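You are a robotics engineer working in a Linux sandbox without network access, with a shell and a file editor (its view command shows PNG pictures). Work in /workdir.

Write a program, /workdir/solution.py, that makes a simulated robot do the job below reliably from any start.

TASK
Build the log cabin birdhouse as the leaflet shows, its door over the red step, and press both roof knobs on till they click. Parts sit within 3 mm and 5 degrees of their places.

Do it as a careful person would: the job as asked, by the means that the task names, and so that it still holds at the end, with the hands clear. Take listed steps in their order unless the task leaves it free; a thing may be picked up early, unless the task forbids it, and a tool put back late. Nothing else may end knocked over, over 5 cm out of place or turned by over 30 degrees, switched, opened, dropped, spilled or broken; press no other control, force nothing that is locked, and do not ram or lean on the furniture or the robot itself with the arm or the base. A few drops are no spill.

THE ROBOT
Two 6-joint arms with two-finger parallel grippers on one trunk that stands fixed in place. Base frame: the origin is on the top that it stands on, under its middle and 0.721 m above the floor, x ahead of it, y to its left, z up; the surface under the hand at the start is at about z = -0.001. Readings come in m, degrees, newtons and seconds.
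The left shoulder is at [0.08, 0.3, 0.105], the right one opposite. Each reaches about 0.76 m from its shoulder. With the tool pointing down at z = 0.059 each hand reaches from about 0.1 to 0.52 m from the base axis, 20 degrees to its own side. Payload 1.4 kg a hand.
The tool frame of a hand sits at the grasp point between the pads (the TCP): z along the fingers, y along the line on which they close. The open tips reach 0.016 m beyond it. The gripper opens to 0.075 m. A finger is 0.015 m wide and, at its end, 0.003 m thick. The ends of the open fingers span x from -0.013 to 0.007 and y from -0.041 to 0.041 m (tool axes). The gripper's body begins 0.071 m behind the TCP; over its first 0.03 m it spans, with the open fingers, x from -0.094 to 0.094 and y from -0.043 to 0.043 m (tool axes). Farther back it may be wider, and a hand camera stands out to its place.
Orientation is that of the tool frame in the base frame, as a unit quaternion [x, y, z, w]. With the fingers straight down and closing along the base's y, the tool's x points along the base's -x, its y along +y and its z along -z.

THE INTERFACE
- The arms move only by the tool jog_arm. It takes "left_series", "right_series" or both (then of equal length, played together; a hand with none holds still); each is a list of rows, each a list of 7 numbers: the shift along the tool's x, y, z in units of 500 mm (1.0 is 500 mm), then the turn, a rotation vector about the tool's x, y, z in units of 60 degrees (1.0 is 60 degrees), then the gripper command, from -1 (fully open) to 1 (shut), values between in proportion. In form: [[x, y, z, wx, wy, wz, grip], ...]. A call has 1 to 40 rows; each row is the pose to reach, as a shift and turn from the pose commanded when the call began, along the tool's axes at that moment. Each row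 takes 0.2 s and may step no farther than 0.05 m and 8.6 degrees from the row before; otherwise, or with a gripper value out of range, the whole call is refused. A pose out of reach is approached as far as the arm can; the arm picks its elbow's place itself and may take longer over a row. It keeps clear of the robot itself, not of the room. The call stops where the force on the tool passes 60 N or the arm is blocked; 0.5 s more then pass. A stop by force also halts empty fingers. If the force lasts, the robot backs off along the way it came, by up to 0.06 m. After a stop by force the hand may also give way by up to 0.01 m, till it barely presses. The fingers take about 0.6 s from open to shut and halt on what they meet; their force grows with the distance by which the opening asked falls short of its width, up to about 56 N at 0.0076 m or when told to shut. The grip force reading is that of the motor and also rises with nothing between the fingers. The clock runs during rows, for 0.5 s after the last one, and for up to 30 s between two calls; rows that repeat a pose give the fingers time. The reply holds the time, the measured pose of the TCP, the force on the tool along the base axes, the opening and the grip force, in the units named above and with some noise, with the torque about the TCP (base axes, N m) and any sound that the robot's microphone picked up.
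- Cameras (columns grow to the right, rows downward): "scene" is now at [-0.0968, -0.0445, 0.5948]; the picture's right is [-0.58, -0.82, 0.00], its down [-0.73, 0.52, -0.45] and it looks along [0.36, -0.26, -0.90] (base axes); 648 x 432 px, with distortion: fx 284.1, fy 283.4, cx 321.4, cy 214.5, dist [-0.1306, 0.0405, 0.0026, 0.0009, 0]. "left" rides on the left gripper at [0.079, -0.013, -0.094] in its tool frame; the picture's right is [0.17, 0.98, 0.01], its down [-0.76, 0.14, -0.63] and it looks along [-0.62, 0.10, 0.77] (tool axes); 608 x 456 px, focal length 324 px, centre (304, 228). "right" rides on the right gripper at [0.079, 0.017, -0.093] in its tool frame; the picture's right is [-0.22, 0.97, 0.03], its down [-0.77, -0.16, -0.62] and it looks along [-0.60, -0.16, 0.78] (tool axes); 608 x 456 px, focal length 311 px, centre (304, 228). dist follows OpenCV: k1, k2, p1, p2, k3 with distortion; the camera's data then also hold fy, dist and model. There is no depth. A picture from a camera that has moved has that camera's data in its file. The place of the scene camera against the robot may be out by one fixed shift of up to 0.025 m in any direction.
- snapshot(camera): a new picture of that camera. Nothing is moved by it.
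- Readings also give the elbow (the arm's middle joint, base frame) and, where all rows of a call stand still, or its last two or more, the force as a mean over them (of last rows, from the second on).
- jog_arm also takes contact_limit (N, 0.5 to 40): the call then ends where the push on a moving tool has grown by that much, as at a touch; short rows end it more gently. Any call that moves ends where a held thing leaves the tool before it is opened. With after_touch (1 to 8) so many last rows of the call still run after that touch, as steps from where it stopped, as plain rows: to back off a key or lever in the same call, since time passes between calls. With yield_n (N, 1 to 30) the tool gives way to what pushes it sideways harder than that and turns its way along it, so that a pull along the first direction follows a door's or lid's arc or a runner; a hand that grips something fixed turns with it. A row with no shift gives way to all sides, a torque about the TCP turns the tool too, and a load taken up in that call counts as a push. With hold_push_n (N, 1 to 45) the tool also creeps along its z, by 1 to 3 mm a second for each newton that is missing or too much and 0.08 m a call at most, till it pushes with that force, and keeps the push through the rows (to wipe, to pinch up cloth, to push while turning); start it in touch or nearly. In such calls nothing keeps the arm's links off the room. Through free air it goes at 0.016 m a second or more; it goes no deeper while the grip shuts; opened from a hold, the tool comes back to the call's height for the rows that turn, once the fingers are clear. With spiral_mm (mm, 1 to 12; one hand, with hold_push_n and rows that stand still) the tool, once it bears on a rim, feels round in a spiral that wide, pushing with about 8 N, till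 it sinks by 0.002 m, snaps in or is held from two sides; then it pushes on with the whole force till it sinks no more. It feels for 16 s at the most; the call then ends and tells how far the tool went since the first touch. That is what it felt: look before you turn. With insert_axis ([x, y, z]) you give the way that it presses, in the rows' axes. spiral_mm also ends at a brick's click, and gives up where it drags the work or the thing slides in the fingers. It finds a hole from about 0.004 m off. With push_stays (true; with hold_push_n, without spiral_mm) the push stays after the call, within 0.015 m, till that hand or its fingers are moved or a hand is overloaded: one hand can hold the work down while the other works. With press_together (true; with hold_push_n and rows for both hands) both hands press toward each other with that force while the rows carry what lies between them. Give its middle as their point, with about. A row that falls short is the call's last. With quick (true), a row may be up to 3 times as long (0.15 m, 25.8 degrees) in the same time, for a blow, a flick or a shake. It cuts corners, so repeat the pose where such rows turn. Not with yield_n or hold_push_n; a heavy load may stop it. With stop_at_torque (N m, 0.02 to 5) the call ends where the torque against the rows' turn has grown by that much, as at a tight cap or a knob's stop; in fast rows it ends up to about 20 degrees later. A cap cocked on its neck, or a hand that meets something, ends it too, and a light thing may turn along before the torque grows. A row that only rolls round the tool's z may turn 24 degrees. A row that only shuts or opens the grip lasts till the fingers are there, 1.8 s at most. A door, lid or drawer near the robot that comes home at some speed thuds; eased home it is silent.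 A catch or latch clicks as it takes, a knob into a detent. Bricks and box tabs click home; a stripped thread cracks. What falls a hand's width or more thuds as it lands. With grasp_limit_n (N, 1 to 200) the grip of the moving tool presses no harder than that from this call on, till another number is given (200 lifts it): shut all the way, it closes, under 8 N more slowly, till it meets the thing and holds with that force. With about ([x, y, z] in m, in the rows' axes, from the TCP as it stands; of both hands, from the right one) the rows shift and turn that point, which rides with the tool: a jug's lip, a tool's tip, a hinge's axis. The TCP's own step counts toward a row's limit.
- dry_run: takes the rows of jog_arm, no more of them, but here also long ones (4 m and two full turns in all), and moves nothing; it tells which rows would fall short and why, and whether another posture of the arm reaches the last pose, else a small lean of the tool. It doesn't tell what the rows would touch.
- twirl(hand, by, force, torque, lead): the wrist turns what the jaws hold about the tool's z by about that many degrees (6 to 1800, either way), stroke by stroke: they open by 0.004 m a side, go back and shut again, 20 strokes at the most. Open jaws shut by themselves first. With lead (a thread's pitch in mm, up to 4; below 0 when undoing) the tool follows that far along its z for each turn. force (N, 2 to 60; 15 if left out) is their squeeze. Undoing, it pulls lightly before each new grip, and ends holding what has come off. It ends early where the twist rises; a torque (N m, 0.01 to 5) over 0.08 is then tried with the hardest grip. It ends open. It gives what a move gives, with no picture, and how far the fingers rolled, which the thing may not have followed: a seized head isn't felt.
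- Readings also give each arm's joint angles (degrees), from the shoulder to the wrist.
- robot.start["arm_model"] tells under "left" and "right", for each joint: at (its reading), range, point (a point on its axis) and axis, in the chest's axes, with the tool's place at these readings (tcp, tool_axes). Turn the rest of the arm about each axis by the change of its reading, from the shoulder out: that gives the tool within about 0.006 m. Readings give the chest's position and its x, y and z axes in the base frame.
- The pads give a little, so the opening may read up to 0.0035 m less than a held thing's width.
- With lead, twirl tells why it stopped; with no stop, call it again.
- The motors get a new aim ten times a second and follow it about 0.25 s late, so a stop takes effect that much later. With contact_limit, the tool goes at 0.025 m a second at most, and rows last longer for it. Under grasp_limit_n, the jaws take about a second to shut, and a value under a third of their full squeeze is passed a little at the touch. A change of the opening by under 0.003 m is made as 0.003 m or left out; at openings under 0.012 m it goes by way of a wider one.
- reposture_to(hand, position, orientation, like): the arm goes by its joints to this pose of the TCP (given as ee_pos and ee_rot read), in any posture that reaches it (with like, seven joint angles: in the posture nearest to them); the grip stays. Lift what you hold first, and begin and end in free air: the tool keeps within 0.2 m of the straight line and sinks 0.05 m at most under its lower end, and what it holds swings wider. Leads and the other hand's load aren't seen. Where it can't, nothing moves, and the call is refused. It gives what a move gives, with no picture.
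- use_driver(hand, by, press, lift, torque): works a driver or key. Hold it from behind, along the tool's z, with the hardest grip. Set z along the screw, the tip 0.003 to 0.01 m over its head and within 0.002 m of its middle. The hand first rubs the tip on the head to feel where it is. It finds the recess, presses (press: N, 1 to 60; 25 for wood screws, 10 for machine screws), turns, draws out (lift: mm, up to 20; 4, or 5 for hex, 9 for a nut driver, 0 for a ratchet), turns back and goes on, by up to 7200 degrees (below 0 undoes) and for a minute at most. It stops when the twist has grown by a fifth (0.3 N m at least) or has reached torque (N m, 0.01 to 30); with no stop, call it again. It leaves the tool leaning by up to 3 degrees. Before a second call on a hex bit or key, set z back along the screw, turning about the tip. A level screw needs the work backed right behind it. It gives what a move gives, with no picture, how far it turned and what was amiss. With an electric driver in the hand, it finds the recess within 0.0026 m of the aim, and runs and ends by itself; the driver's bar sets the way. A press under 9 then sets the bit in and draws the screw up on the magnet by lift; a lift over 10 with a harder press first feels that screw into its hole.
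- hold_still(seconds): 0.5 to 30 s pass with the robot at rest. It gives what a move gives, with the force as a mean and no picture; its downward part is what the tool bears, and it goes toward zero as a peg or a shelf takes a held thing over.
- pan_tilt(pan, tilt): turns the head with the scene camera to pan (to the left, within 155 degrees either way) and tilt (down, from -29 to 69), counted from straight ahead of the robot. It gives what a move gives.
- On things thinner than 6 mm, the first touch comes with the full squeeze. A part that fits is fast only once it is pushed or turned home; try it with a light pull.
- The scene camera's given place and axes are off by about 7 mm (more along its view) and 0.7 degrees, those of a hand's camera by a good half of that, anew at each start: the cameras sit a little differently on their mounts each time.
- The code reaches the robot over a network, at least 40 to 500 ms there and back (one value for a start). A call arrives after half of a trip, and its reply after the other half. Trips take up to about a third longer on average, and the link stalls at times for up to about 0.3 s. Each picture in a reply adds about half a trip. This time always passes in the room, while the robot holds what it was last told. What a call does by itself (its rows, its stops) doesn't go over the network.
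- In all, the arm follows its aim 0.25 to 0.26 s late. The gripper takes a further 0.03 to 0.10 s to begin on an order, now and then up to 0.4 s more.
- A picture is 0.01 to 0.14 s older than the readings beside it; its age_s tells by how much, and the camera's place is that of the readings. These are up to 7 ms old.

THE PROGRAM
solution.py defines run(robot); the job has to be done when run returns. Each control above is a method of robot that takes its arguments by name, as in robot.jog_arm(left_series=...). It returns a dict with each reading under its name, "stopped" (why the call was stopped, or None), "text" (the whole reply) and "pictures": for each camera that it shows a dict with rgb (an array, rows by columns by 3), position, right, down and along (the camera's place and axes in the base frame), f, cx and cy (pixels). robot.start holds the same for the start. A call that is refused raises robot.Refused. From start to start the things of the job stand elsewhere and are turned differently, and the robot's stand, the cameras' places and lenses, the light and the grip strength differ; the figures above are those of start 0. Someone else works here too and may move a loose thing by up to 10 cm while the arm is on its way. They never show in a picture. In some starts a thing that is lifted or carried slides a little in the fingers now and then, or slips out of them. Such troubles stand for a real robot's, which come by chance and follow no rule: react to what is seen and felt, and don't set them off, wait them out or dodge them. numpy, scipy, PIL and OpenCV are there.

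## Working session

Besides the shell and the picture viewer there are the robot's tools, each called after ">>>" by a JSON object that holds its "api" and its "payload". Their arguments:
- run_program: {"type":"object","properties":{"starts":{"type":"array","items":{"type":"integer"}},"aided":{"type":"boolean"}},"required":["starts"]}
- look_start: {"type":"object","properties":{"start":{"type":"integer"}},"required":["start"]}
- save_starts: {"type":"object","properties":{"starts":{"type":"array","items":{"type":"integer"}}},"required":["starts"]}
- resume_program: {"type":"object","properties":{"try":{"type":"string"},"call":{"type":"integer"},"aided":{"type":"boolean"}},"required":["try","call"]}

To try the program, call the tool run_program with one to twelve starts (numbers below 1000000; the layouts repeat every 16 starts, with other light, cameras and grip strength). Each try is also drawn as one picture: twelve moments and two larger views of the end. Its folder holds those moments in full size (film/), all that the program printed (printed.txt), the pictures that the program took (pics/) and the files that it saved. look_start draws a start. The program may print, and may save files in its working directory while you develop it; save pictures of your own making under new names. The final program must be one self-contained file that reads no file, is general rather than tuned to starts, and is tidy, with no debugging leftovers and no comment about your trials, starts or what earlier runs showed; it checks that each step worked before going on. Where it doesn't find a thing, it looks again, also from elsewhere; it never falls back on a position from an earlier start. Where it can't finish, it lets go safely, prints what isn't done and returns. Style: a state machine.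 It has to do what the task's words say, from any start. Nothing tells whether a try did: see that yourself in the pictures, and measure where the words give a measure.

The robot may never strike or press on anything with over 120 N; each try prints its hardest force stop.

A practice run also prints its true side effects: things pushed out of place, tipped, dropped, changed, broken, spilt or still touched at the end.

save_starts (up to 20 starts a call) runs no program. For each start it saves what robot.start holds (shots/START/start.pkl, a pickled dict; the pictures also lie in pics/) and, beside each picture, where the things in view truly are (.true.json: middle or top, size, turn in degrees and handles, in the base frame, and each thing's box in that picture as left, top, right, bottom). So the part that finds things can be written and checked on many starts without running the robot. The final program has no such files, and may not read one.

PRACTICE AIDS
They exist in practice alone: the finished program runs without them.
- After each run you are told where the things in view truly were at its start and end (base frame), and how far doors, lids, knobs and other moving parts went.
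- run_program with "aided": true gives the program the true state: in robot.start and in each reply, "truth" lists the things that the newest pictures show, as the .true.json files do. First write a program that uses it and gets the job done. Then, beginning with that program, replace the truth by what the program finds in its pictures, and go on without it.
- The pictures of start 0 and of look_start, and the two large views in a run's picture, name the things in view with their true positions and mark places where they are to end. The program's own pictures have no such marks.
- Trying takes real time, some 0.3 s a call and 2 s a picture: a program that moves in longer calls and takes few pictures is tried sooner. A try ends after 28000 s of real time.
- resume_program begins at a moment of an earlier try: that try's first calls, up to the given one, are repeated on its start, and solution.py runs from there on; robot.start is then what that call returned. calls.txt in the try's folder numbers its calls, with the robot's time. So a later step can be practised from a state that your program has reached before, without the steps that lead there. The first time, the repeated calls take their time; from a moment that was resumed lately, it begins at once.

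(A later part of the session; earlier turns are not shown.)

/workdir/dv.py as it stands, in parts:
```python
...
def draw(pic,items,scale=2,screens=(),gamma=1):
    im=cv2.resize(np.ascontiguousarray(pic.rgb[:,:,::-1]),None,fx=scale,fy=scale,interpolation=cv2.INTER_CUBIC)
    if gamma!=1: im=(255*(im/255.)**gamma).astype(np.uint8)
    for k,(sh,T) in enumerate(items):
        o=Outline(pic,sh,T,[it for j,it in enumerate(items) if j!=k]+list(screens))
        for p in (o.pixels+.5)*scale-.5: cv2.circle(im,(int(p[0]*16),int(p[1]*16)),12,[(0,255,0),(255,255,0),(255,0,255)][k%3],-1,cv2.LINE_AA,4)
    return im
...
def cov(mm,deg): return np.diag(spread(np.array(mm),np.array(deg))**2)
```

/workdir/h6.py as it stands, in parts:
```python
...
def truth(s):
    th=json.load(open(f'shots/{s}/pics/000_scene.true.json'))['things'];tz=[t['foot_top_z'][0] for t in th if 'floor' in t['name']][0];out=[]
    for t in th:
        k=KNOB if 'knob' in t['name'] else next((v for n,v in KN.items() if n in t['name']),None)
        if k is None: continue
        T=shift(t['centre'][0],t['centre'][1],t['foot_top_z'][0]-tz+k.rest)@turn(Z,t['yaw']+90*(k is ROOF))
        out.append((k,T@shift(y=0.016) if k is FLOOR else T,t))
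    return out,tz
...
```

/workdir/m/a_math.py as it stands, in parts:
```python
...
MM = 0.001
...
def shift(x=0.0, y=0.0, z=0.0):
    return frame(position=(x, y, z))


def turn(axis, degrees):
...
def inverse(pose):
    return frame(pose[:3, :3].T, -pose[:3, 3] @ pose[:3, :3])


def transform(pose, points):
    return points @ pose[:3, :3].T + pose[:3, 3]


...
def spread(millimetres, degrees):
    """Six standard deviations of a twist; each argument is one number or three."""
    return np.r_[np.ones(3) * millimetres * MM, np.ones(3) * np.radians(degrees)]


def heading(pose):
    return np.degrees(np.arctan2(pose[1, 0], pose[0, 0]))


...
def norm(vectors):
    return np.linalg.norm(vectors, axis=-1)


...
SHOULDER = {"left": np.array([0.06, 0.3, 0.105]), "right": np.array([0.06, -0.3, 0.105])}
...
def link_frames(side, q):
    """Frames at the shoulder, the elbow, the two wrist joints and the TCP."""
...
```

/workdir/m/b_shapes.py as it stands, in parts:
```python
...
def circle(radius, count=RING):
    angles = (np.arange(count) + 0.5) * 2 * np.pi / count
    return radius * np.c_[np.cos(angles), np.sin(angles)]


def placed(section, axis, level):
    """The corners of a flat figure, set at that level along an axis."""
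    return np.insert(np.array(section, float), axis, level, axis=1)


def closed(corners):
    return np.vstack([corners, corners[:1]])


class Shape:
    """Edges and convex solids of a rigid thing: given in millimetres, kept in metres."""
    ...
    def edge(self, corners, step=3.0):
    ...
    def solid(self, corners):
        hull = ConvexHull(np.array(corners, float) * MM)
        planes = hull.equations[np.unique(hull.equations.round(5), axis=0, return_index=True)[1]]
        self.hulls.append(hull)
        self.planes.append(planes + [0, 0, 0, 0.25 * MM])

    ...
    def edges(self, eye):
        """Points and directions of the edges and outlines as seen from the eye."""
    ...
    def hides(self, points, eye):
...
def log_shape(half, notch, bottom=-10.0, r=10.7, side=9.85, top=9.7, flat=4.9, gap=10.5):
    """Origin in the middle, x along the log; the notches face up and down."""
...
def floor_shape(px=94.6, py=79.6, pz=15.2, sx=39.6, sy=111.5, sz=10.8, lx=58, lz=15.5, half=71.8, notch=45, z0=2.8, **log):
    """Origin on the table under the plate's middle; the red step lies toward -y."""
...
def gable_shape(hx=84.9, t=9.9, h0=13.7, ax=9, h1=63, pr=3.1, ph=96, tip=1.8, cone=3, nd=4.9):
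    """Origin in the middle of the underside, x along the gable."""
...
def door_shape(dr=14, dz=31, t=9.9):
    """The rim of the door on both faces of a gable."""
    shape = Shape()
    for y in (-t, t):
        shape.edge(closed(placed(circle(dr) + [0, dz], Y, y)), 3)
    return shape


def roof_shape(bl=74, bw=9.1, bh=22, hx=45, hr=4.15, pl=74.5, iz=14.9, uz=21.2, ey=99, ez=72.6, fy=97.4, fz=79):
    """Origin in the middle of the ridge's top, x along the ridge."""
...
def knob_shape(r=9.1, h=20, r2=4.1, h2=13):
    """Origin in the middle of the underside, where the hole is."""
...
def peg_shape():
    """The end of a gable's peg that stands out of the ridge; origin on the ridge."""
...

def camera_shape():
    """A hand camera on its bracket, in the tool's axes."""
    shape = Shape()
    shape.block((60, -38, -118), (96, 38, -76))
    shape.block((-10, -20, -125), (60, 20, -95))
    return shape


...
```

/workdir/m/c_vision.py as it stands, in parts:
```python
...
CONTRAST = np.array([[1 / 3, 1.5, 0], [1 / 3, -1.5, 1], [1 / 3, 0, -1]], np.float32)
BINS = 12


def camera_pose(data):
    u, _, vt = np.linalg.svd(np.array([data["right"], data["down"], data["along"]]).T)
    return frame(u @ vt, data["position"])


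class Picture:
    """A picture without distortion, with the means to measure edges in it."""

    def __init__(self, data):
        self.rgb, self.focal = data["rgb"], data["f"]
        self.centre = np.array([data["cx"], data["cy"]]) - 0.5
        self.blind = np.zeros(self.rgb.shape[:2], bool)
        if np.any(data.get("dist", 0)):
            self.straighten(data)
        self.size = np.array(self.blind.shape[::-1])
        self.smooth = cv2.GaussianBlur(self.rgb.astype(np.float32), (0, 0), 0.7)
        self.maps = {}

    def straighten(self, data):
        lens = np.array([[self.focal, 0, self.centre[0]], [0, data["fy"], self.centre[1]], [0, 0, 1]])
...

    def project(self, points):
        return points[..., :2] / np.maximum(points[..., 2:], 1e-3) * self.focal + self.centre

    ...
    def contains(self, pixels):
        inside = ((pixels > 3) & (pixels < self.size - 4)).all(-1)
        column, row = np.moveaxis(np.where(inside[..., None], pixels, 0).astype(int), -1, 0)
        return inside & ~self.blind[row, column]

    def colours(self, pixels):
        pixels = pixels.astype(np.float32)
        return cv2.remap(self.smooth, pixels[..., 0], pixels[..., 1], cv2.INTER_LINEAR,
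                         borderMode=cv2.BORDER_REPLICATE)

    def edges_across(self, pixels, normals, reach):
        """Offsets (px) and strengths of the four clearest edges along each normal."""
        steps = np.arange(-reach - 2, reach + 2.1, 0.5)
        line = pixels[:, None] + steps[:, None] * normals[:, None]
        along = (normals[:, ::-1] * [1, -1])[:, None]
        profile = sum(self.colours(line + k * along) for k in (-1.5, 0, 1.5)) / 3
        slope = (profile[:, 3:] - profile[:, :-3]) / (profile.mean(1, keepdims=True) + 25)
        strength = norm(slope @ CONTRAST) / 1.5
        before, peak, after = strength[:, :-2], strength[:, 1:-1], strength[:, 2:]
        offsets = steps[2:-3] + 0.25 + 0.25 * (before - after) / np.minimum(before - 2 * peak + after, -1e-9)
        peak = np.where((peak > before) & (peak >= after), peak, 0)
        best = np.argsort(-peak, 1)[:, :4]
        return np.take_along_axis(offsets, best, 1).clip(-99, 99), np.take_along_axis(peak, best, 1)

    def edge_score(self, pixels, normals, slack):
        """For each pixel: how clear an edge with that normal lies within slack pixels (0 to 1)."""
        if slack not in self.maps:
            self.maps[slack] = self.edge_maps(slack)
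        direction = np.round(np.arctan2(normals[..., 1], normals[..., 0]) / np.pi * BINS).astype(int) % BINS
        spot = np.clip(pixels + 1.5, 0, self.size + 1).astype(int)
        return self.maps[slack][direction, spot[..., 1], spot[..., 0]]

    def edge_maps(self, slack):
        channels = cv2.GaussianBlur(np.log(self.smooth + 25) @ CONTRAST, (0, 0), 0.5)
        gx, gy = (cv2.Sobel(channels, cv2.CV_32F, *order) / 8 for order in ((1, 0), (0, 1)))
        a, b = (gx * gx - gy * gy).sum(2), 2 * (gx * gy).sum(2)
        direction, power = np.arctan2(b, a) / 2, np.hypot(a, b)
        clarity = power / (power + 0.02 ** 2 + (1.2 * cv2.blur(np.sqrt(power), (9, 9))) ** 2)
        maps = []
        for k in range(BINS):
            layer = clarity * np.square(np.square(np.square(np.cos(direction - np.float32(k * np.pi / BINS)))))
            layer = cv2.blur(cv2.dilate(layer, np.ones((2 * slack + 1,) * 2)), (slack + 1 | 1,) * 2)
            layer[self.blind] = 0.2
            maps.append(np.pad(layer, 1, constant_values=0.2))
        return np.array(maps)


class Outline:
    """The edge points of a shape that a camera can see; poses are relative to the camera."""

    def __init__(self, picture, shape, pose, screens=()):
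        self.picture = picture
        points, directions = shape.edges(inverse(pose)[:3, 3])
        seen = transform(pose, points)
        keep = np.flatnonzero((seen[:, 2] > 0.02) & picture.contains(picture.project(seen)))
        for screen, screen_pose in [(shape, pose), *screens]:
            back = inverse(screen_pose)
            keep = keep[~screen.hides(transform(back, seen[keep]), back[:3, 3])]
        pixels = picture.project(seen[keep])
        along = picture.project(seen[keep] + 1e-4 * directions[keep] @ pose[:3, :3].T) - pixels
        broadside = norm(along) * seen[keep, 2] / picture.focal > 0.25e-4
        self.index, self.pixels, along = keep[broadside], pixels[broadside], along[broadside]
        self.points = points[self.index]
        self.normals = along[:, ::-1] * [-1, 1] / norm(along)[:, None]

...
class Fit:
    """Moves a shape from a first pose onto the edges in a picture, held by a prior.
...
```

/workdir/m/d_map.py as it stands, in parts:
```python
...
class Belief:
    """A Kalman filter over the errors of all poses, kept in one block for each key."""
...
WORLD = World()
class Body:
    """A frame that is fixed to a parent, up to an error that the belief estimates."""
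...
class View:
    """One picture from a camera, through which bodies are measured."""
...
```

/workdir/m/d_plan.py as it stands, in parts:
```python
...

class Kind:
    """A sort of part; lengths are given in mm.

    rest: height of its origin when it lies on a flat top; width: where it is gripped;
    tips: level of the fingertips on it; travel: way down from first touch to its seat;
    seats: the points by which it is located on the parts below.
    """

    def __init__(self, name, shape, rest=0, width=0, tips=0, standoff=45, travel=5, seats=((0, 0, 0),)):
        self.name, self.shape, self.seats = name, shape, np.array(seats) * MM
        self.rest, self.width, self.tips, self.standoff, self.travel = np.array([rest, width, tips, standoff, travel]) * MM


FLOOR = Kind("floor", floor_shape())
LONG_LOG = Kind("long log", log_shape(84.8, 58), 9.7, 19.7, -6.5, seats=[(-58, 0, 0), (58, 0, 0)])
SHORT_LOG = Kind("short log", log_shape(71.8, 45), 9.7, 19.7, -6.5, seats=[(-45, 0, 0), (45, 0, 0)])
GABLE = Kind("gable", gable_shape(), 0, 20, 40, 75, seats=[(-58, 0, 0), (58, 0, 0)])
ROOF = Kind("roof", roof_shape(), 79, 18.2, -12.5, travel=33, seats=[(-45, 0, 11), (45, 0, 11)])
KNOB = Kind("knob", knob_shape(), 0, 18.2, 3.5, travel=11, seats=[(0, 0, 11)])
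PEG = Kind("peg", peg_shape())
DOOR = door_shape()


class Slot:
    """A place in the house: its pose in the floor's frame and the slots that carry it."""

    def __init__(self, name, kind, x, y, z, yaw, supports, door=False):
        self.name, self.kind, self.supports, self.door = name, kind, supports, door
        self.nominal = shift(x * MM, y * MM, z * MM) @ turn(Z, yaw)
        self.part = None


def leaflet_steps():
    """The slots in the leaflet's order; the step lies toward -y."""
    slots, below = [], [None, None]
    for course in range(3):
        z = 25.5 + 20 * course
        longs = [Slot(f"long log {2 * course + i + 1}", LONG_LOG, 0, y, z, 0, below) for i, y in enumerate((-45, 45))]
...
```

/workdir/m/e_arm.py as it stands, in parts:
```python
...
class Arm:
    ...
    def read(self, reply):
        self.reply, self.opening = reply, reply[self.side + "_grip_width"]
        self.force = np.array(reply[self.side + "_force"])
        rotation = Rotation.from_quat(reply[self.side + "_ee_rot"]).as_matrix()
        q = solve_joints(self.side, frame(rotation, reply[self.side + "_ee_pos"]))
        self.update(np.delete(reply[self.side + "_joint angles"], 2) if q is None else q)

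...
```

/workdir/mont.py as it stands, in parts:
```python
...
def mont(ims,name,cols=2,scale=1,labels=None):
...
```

```bash
cd /workdir && python - <<'E'
s=open('m/b_shapes.py').read()
s=s.replace('''def camera_shape():''','''def leaflet_shape():
    """Origin under the middle of the lower edge, which runs along y; the sheet leans toward -x."""
    shape = Shape()
    corners = np.array([(0, 210, 2), (0, -210, 2), (-153, -210, 254), (-153, 210, 254)])
    shape.solid(np.vstack([corners, corners - [3, 0, 1]]))
    shape.edge(closed(corners), 8)
    return shape


def camera_shape():''')
open('m/b_shapes.py','w').write(s)

s=open('m/c_vision.py').read()
s=s.replace('''    def project(self, points):''','''    def cover(self, corners):
        """Marks the picture of a convex solid (corners in the camera's frame) as showing nothing."""
        pixels = self.project(corners[corners[:, 2] > 0.02])
        if len(pixels) > 2:
            mask = cv2.fillConvexPoly(self.blind.astype(np.uint8), cv2.convexHull(pixels.astype(np.int32)), 1)
            self.blind = mask > 0

    def painted(self, pixels, paint):
        """For each pixel: 1 if it has that sort of colour, 0 if not, 0.5 if it shows nothing."""
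        if paint not in self.maps:
            red, green, blue = np.moveaxis(np.log(self.smooth + 10), 2, 0)
            shares = np.where(self.blind, 0.5, PAINTS[paint](red, green, blue))
            self.maps[paint] = np.pad(shares.astype(np.float32), 1, constant_values=0.5)
        spot = np.clip(pixels + 1.5, 0, self.size + 1).astype(int)
        return self.maps[paint][spot[..., 1], spot[..., 0]]

    def project(self, points):''')
s=s.replace('''BINS = 12
''','''BINS = 12
PAINTS = {
    "red": lambda r, g, b: r - g > 0.95,
    "blue": lambda r, g, b: b - r > 0.15,
    "white": lambda r, g, b: (np.abs(r - b) < 0.38) & (np.abs(r - g) < 0.25) & (g > 4.6),
    "wood": lambda r, g, b: (r - b > 0.2) & (r - g < 1.05),
    "ruddy": lambda r, g, b: (r - g > 0.33) & (r - g < 1.1),
}
''')
open('m/c_vision.py','w').write(s)

s=open('m/d_plan.py').read()
a=s.index('class Kind:');b=s.index('class Slot:')
s=s[:a]+'''class Kind:
    """A sort of thing; lengths are given in mm.

    paint: a sort of colour and points that show it; period: turn after which it looks the same;
    rest: height of its origin when it lies on a flat top; width: where it is gripped;
    tips: level of the fingertips on it; standoff: height from which the hand looks at it;
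    travel: way down from first touch to its seat; seats: the points by which it is located.
    """

    def __init__(self, name, shape, paint=("wood", []), period=180,
                 rest=0, width=0, tips=0, standoff=45, travel=5, seats=((0, 0, 0),)):
        self.name, self.shape, self.period = name, shape, period
        self.paint, self.painted, self.seats = paint[0], np.array(paint[1]) * MM, np.array(seats) * MM
        self.rest, self.width, self.tips = rest * MM, width * MM, tips * MM
        self.standoff, self.travel = standoff * MM, travel * MM


def log_kind(name, half, notch):
    return Kind(name, log_shape(half, notch), ("wood", [(x, 0, 5) for x in (-60, -20, 20, 60)]),
                rest=9.7, width=19.7, tips=-6.5, seats=[(-notch, 0, 0), (notch, 0, 0)])


FLOOR = Kind("floor", floor_shape(), ("red", [(x, -103, 11) for x in (-28, -10, 10, 28)]), 360)
LONG_LOG, SHORT_LOG = log_kind("long log", 84.8, 58), log_kind("short log", 71.8, 45)
GABLE = Kind("gable", gable_shape(), ("ruddy", [(x, 0, 66 - 0.65 * abs(x)) for x in (-65, -40, -18, 18, 40, 65)]),
             width=20, tips=40, standoff=75, seats=[(-58, 0, 0), (58, 0, 0)])
ROOF = Kind("roof", roof_shape(), ("blue", [(x, y, -9 - 0.64 * abs(y)) for x in (-58, 58) for y in (-80, -45, 45, 80)]),
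            rest=79, width=18.2, tips=-12.5, travel=33, seats=[(-45, 0, 11), (45, 0, 11)])
KNOB = Kind("knob", knob_shape(), ("white", [(0, 0, 12), (0, 0, 16)]), 0,
            width=18.2, tips=3.5, travel=11, seats=[(0, 0, 11)])
LEAFLET = Kind("leaflet", leaflet_shape(),
               ("white", [(-5, y, 10) for y in range(-195, 200, 65)] + [(-x, y, 1.65 * x) for x in (45, 90) for y in (-203, 203)]), 360)
PEG = Kind("peg", peg_shape())
DOOR = door_shape()


'''+s[b:]
open('m/d_plan.py','w').write(s)
E
cat > m/f_find.py <<'E'


# ------------------------------------------------------------------------ finding loose things

TABLE_LOW, TABLE_HIGH = np.array([-0.35, -0.95]), np.array([0.65, 0.45])
TILE = 0.16


def propose(view, kind, ground=0.004, low=TABLE_LOW, high=TABLE_HIGH, most=12):
    """World poses at which a thing that lies flat would match the picture's colours and edges."""
    picture, back = view.picture, inverse(view.camera.pose())
    radius = norm(kind.shape.points[:, :2]).max()
    step = np.clip(radius / 16, 0.002, 0.008)
    steps = np.arange(-TILE / 2, TILE / 2, step)
    offsets = np.array([(x, y, 0) for x in steps for y in steps], np.float32)
    moves = offsets @ back[:3, :3].T.astype(np.float32)
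    yaws = np.arange(0, kind.period, np.degrees(0.9 * step / radius)) if kind.period else [0]
    found = []
    for x, y in itertools.product(*(np.arange(a + TILE / 2, b + TILE / 2, TILE) for a, b in zip(low, high))):
        centre = shift(x, y, ground + kind.rest)
        shown = picture.contains(picture.project((back @ centre)[:3, 3] + moves))
        if not shown.any():
            continue
        slack = max(1, round(0.55 * step * picture.focal / norm((back @ centre)[:3, 3])))
        for yaw in yaws:
            pose = back @ centre @ turn(Z, yaw)
            spots = transform(pose, kind.painted).astype(np.float32)
            paint = picture.painted(picture.project(spots + moves[:, None]), kind.paint).mean(1)
            likely = np.flatnonzero(shown & (paint > 0.55))
            if len(likely) == 0:
                continue
            middle = moves[likely[norm(moves[likely] - moves[likely].mean(0)).argmin()]]
            outline = Outline(picture, kind.shape, shift(*middle) @ pose, whole=True)
            few = np.linspace(0, len(outline) - 1, 56).astype(int)
            points = transform(pose, outline.points[few]).astype(np.float32)
            scores = picture.edge_score(picture.project(points + moves[likely, None]), outline.normals[few], slack).mean(1)
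            scores += 0.2 * (paint[likely] - 1)
            found += [(scores[i], *(centre[:3, 3] + offsets[likely[i]]), yaw) for i in np.argsort(-scores)[:25]]
    poses = []
    for score, *position, yaw in sorted(found, reverse=True)[:3000]:
        pose = shift(*position) @ turn(Z, yaw)
        if not any(alike(pose, other, kind) for other in poses):
            poses.append(pose)
            if len(poses) == most:
                break
    return poses


def alike(a, b, kind):
    """Whether two poses of a thing are so near that only one can be true."""
    along, across = np.abs((inverse(a) @ b)[:2, 3])
    turned = (heading(a) - heading(b) + kind.period / 2) % kind.period - kind.period / 2 if kind.period else 0
    return across < 0.012 and along < max(0.012, 0.4 * kind.shape.points[:, 0].max()) and abs(turned) < 12
E
python - <<'E'
s=open('/workdir/m/c_vision.py').read()
s=s.replace("def __init__(self, picture, shape, pose, screens=()):\n        self.picture = picture\n","def __init__(self, picture, shape, pose, screens=(), whole=False):\n        self.picture = picture\n")
s=s.replace("(seen[:, 2] > 0.02) & picture.contains(picture.project(seen)))","(seen[:, 2] > 0.02) & (whole or picture.contains(picture.project(seen))))")
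open('/workdir/m/c_vision.py','w').write(s)
E
cat > h8.py <<'E'
__name__='x';exec(open('h6.py').read())
C=pickle.load(open('v/cams.pkl','rb'))
def link_solids(side,q,base=np.eye(4)):
    fr=link_frames(side,q);J=[np.r_[SHOULDER[side][:2],0.03]]+[f[:3,3] for f in fr[:4]]+[transform(fr[4],np.array([-0.03,0,-0.04]))]
    ball=np.vstack([placed(circle(1,8),a,0) for a in range(3)])
    return [np.vstack([a+r*ball,b+r*ball]) for a,b,r in zip(J,J[1:],(.05,.045,.05,.055,.06))]
def sview(s):
    r=pickle.load(open(f'shots/{s}/start.pkl','rb'));d=r['pictures']['scene'];tr,tz=truth(s)
    b=Belief();cam=Body(b,WORLD,shift(z=.005)@camera_pose(d),spread(10,.6));v=View(d,cam,[]);back=inverse(cam.pose())
    for side in SHOULDER:
        for P in link_solids(side,np.delete(r[side+'_joint angles'],2)): v.picture.cover(transform(back,P))
    v.picture.cover(transform(back,np.vstack([placed(circle(.035),Z,z) for z in(0,.5)])))
    return v,tr
if 1:
  out={}
  for s in map(int,sys.argv[1:]):
    v,tr=sview(s);back=inverse(v.camera.pose());pic=v.picture;items=[];t0=time.time()
    for k,most in((FLOOR,3),(ROOF,3),(LEAFLET,3),(GABLE,6),(SHORT_LOG,20),(LONG_LOG,20),(KNOB,8)):
        t=time.time();ps=propose(v,k,most=most);t1=time.time()-t;row=[]
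        for P in ps:
            f=Fit(pic,k.shape,back@P,back@P,cov([5,5,3],[.5,.5,3] if k is not LEAFLET else [.5,2,3]),reach=6)
            ok=[kk.name[0] for kk,T,_ in tr if norm(pic.project((inverse(C[s])@T)[:3,3])-pic.project(f.pose[:3,3]))<5]
            row.append('%d%s'%(f.score*100,ok[0].upper() if ok else ''));out.setdefault(s,[]).append((k.name,f.pose,f.score,ok))
        print(s,k.name,'%.1fs'%t1,' '.join(row))
  pickle.dump(out,open('v/det.pkl','wb'))
E
python h8.py 0 4 11
```

```text
0 floor 1.2s 80F 68F 52
0 roof 0.6s 80R 69 55
0 leaflet 6.0s 73 73 64
0 gable 1.9s 74 59 60 56 72 70
0 short log 7.7s 81S 81S 79S 77 78 72 79 73 78 66 75 68 55 70 64 79 71 76 56 73
0 long log 6.6s 69 83L 70 78S 67 65 59 82L 80S 66 70 72 65 60 77S 64 66 74 76 68
0 knob 0.3s 70 70 67 68 70 62 74 71
4 floor 1.0s 59 56L 58
4 roof 0.7s 74R 45 47
4 leaflet 4.0s 80 80 73
4 gable 2.0s 79G 60G 59 64G 61 69
4 short log 6.4s 82S 79S 75S 79S 76S 73 69 72 70 69 53 52 68 54 61 72 69 58 68 68
4 long log 4.9s 80S 73S 74S 67 69 75S 75S 81L 73 62 70 72 63 64 70 74R 78L 67 67 74L
4 knob 0.2s 78 79 74 68 74 75 76 73
11 floor 1.0s 67F 57 38
11 roof 0.4s 39 32 33
11 leaflet 4.5s 56 53 51
11 gable 1.1s 46 56 51L 51 51 46
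11 short log 4.5s 66 74S 56 75S 66 59 58 63 65 56 60 50 55 56 57 49 56 58 55 52
11 long log 3.6s 74S 75 60 67 60 68 61 59 59 59 52 61 60 59 50 53L 61 38 51 69
11 knob 0.2s 63 60 58 63 49 47 49 54
```

```bash
cd /workdir && python - <<'E'
s=open('m/c_vision.py').read()
s=s.replace('''        self.maps = {}

    def straighten''','''        self.tones = np.log(self.smooth + 25) @ CONTRAST
        self.maps = {}

    def straighten''')
s=s.replace("cv2.GaussianBlur(np.log(self.smooth + 25) @ CONTRAST, (0, 0), 0.5)","cv2.GaussianBlur(self.tones, (0, 0), 0.5)")
s=s.replace('''    def colours(self, pixels):
        pixels = pixels.astype(np.float32)
        return cv2.remap(self.smooth, pixels[..., 0], pixels[..., 1], cv2.INTER_LINEAR,
                         borderMode=cv2.BORDER_REPLICATE)

''','')
s=s.replace("self.colours(line + k * along)","sample(self.smooth, line + k * along)")
s=s.replace('''class Picture:''','''def sample(image, pixels):
    pixels = pixels.astype(np.float32)
    return cv2.remap(image, pixels[..., 0], pixels[..., 1], cv2.INTER_LINEAR, borderMode=cv2.BORDER_REPLICATE)


class Picture:''')
open('m/c_vision.py','w').write(s)
s=open('m/d_plan.py').read()
s=s.replace('[(x, 0, 5) for x in (-60, -20, 20, 60)]','[(x, 0, 6) for x in np.linspace(6 - half, half - 6, 10)]')
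s=s.replace('for x in (-65, -40, -18, 18, 40, 65)','for x in (-75, -55, -35, -18, 18, 35, 55, 75)')
s=s.replace('("white", [(0, 0, 12), (0, 0, 16)])','("white", [(0, 0, 11), (0, 0, 15), (3, 0, 14), (-3, 0, 14), (0, 3, 14), (0, -3, 14)])')
s=s.replace('("ruddy", [(x, 0, 66 - 0.65 * abs(x))','("ruddy", [(x, 0, 67 - 0.65 * abs(x))')
open('m/d_plan.py','w').write(s)
E
cat > m/f_find.py <<'E'


# ------------------------------------------------------------------------ finding loose things

TABLE_LOW, TABLE_HIGH = np.array([-0.35, -0.95]), np.array([0.65, 0.45])
TILE = 0.16


class Template:
    """What a thing looks like at a pose (camera frame); it scores copies of itself moved a little."""

    def __init__(self, picture, kind, pose):
        self.picture, self.kind = picture, kind
        outline = Outline(picture, kind.shape, pose, whole=True)
        points, normals = transform(pose, outline.points), outline.normals
        few = np.linspace(0, len(outline) - 1, 48).astype(int)
        self.edges, self.normals = points[few].astype(np.float32), normals[few]
        self.inside = transform(pose, kind.painted).astype(np.float32)
        if kind.plain:
            depth, back = pose[2, 3], inverse(pose)
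            aside = np.c_[normals, np.zeros(len(normals))] * max(0.0035, 2.2 * depth / picture.focal)
            around = np.vstack([points + aside, points - aside])
            free = ~kind.shape.hides(transform(back, 2 * around), back[:3, 3])
            x, y = np.vstack([outline.points] * 2)[free, :2].T
            sectors = np.round(np.arctan2(y / np.abs(y).max(), x / np.abs(x).max()) / np.pi * 3.999).astype(int) % 8
            groups = [around[free][sectors == sector] for sector in np.unique(sectors)]
            self.around = np.array([group[np.linspace(0, len(group) - 1, 5).astype(int)] for group in groups], np.float32)

    def edge_scores(self, moves, slack):
        return self.picture.edge_score(self.picture.project(self.edges + moves[:, None]), self.normals, slack).mean(1)

    def contrasts(self, moves):
        """From 0 to 1: how well the thing is of one colour that differs from all sides of it."""
        picture = self.picture
        inside = sample(picture.tones, picture.project(self.inside + moves[:, None]))
        around = sample(picture.tones, picture.project(self.around.reshape(-1, 3) + moves[:, None]))
        colour = inside.mean(1, keepdims=True)
        uneven = np.sqrt((norm(inside - colour) ** 2).mean(1, keepdims=True))
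        apart = norm(around - colour) ** 2
        sides = (apart / (apart + 0.08 ** 2 + (2 * uneven) ** 2)).reshape(len(moves), -1, 5).mean(2)
        return (sides.mean(1) + sides.min(1)) / 2


def propose(view, kind, ground=0.004, low=TABLE_LOW, high=TABLE_HIGH, most=12):
    """Scores and world poses at which a thing that lies flat would match the picture, best first."""
    picture, back = view.picture, inverse(view.camera.pose())
    radius = norm(kind.shape.points[:, :2]).max()
    step = np.clip(radius / 17, 0.002, 0.008)
    steps = np.arange(-TILE / 2, TILE / 2, step)
    offsets = np.array([(x, y, 0) for x in steps for y in steps], np.float32)
    moves = offsets @ back[:3, :3].T.astype(np.float32)
    yaws = np.arange(0, kind.period, np.degrees(0.9 * step / radius)) if kind.period else [0]
    found = []
    for x, y in itertools.product(*(np.arange(a + TILE / 2, b + TILE / 2, TILE) for a, b in zip(low, high))):
        centre = shift(x, y, ground + kind.rest)
        shown = np.flatnonzero(picture.contains(picture.project((back @ centre)[:3, 3] + moves)))
        slack = max(1, round(0.55 * step * picture.focal / norm((back @ centre)[:3, 3])))
        for yaw in yaws if len(shown) else ():
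            pose = back @ centre @ turn(Z, yaw)
            spots = transform(pose, kind.painted).astype(np.float32)
            paint = picture.painted(picture.project(spots + moves[shown, None]), kind.paint).mean(1)
            likely, paint = shown[paint > 0.6], paint[paint > 0.6]
            if len(likely) == 0:
                continue
            middle = moves[likely[norm(moves[likely] - moves[likely].mean(0)).argmin()]]
            template = Template(picture, kind, shift(*middle) @ pose)
            scores = template.edge_scores(moves[likely] - middle, slack) + 0.2 * (paint - 1)
            best = np.argsort(-scores)[:120]
            likely, scores = likely[best], scores[best]
            if kind.plain:
                scores = (scores + template.contrasts(moves[likely] - middle)) / 2
            found += [(scores[i], *(centre[:3, 3] + offsets[likely[i]]), yaw) for i in np.argsort(-scores)[:12]]
    proposals = []
    for score, *position, yaw in sorted(found, reverse=True)[:1500]:
        pose = shift(*position) @ turn(Z, yaw)
        if len(proposals) < most and not any(alike(pose, other, kind) for _, other in proposals):
            proposals.append((score, pose))
    return proposals


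def alike(a, b, kind):
    """Whether two poses of a thing are so near that only one can be true."""
    along, across = np.abs((inverse(a) @ b)[:2, 3])
    turned = (heading(a) - heading(b) + kind.period / 2) % kind.period - kind.period / 2 if kind.period else 0
    return across < 0.012 and along < max(0.012, 0.4 * kind.shape.points[:, 0].max()) and abs(turned) < 12
E
sed -i 's/        self.rest, self.width, self.tips = rest \* MM/        self.plain = self.paint in ("wood", "ruddy") or not period\n&/' m/d_plan.py
cat > h8.py <<'E'
__name__='x';exec(open('h6.py').read())
C=pickle.load(open('v/cams.pkl','rb'))
def link_solids(side,q,base=np.eye(4)):
    fr=link_frames(side,q);J=[np.r_[SHOULDER[side][:2],0.03]]+[f[:3,3] for f in fr[:4]]+[transform(fr[4],np.array([-0.03,0,-0.04]))]
    ball=np.vstack([placed(circle(1,8),a,0) for a in range(3)])
    return [np.vstack([a+r*ball,b+r*ball]) for a,b,r in zip(J,J[1:],(.04,.04,.04,.04,.05))]
def sview(s):
    r=pickle.load(open(f'shots/{s}/start.pkl','rb'));d=r['pictures']['scene'];tr,tz=truth(s)
    b=Belief();cam=Body(b,WORLD,shift(z=.005)@camera_pose(d),spread(10,.6));v=View(d,cam,[]);back=inverse(cam.pose())
    for side in SHOULDER:
        for P in link_solids(side,np.delete(r[side+'_joint angles'],2)): v.picture.cover(transform(back,P))
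    v.picture.cover(transform(back,np.vstack([placed(circle(.025),Z,z) for z in(0,.5)])))
    return v,tr
if sys.argv[0]=='h8.py':
  ims=[]
  for s in map(int,sys.argv[1:]):
    v,tr=sview(s);back=inverse(v.camera.pose());pic=v.picture;items=[];t0=time.time()
    for k,most in((FLOOR,2),(ROOF,2),(LEAFLET,2),(GABLE,5),(SHORT_LOG,12),(LONG_LOG,12),(KNOB,5)):
        t=time.time();ps=propose(v,k,most=most);t1=time.time()-t;row=[]
        for i,(sc,P) in enumerate(ps):
            f=Fit(pic,k.shape,back@P,back@P,cov([5,5,3],[.5,.5,3] if k is not LEAFLET else [.5,2,3]),reach=6)
            ok=[kk.name[0] for kk,T,_ in tr if norm(pic.project((inverse(C[s])@T)[:3,3])-pic.project(f.pose[:3,3]))<5]
            c=Template(pic,k,f.pose).contrasts(np.zeros((1,3)))[0] if k.plain else 0
            row.append('%d/%d/%d%s'%(sc*100,f.score*100,c*100,ok[0].upper() if ok else ''))
            if i<{SHORT_LOG:6,LONG_LOG:6,GABLE:2,KNOB:2}.get(k,1): items.append((k.shape,f.pose))
        print(s,k.name[:5],'%.1fs'%t1,' '.join(row))
    im=draw(pic,items,1);im[pic.blind]//=2;ims.append(im[40:-40,60:-60])
  mont(ims,'v/a.png',2)
E
python h8.py 0 4 11 8
```

```text
0 floor 1.2s 57/80/0F 42/56/0
0 roof 0.6s 58/81/0R 44/54/0
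0 leafl 4.7s 67/73/0 66/64/0
0 gable 3.3s 63/81/78G 58/81/77G 56/68/80 55/77/66 52/64/77
0 short 13.6s 67/81/91S 63/78/74 62/79/53 62/65/65 62/73/59 61/78/44 60/77/79L 59/67/77 59/59/57 59/73/80 58/59/81 58/76/82L
0 long  11.7s 63/65/88R 63/83/80L 63/82/66L 63/74/82L 61/77/49S 60/69/86 59/75/86L 58/64/45 57/65/80 57/80/60S 56/74/60 55/73/50
0 knob 0.3s 77/70/94 56/57/82 55/61/62 50/62/71 50/71/45
4 floor 1.1s 39/59/0 36/60/0
4 roof 0.7s 61/75/0R 47/47/0R
4 leafl 3.3s 64/75/0 57/65/0
4 gable 3.4s 67/79/84G 64/75/80G 50/61/27 48/58/59 48/51/53
4 short 9.9s 72/76/95S 70/75/69S 68/79/79S 67/79/86S 65/82/75S 64/75/67S 63/79/85 61/65/69 61/64/73 60/74/61 59/71/70 59/67/79
4 long  8.3s 64/73/51S 64/75/78S 62/80/70S 61/74/61R 60/78/82 59/68/85 59/75/71 59/65/76 59/67/76 58/67/79 58/70/68 57/71/75
4 knob 0.2s 80/78/97 77/78/97 59/69/15 58/66/59 53/65/73
11 floor 1.0s 57/70/0F 44/38/0
11 roof 0.5s 27/41/0 27/45/0R
11 leafl 3.6s 48/51/0 48/53/0
11 gable 1.7s 54/64/67 54/61/42 51/69/40G 48/55/37 47/66/39G
11 short 8.1s 68/68/86S 66/67/82S 65/64/33 64/79/90S 61/64/39 60/71/76 59/72/84S 59/57/59 58/57/36 58/65/41 57/56/70 57/53/71
11 long  6.9s 63/50/87 62/74/55 60/74/53S 59/68/45 58/59/46 58/63/47 56/57/65 55/51/37 55/56/77 55/49/63 54/49/61 54/52/39
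11 knob 0.3s 56/62/63 55/60/67 55/49/80 53/40/74 52/53/66
8 floor 0.8s 62/79/0F 51/68/0F
8 roof 0.7s 59/79/0R 41/79/0R
8 leafl 4.8s 49/77/0 44/61/0
8 gable 4.1s 55/65/65 50/66/64 47/65/40 46/60/47 45/67/32
8 short 12.4s 66/77/88S 59/63/55 59/61/61 58/64/55 58/68/78 58/74/51 56/76/89S 56/73/78 55/75/67 55/60/51 54/61/54 54/58/51
8 long  11.2s 63/58/81R 61/65/70 59/61/53 56/74/74S 55/62/68 55/56/43 55/60/51 54/69/78 54/54/41 53/71/41L 53/63/59 52/67/68
8 knob 0.3s 80/66/98 78/70/99 58/62/72 55/60/73 54/70/64
```

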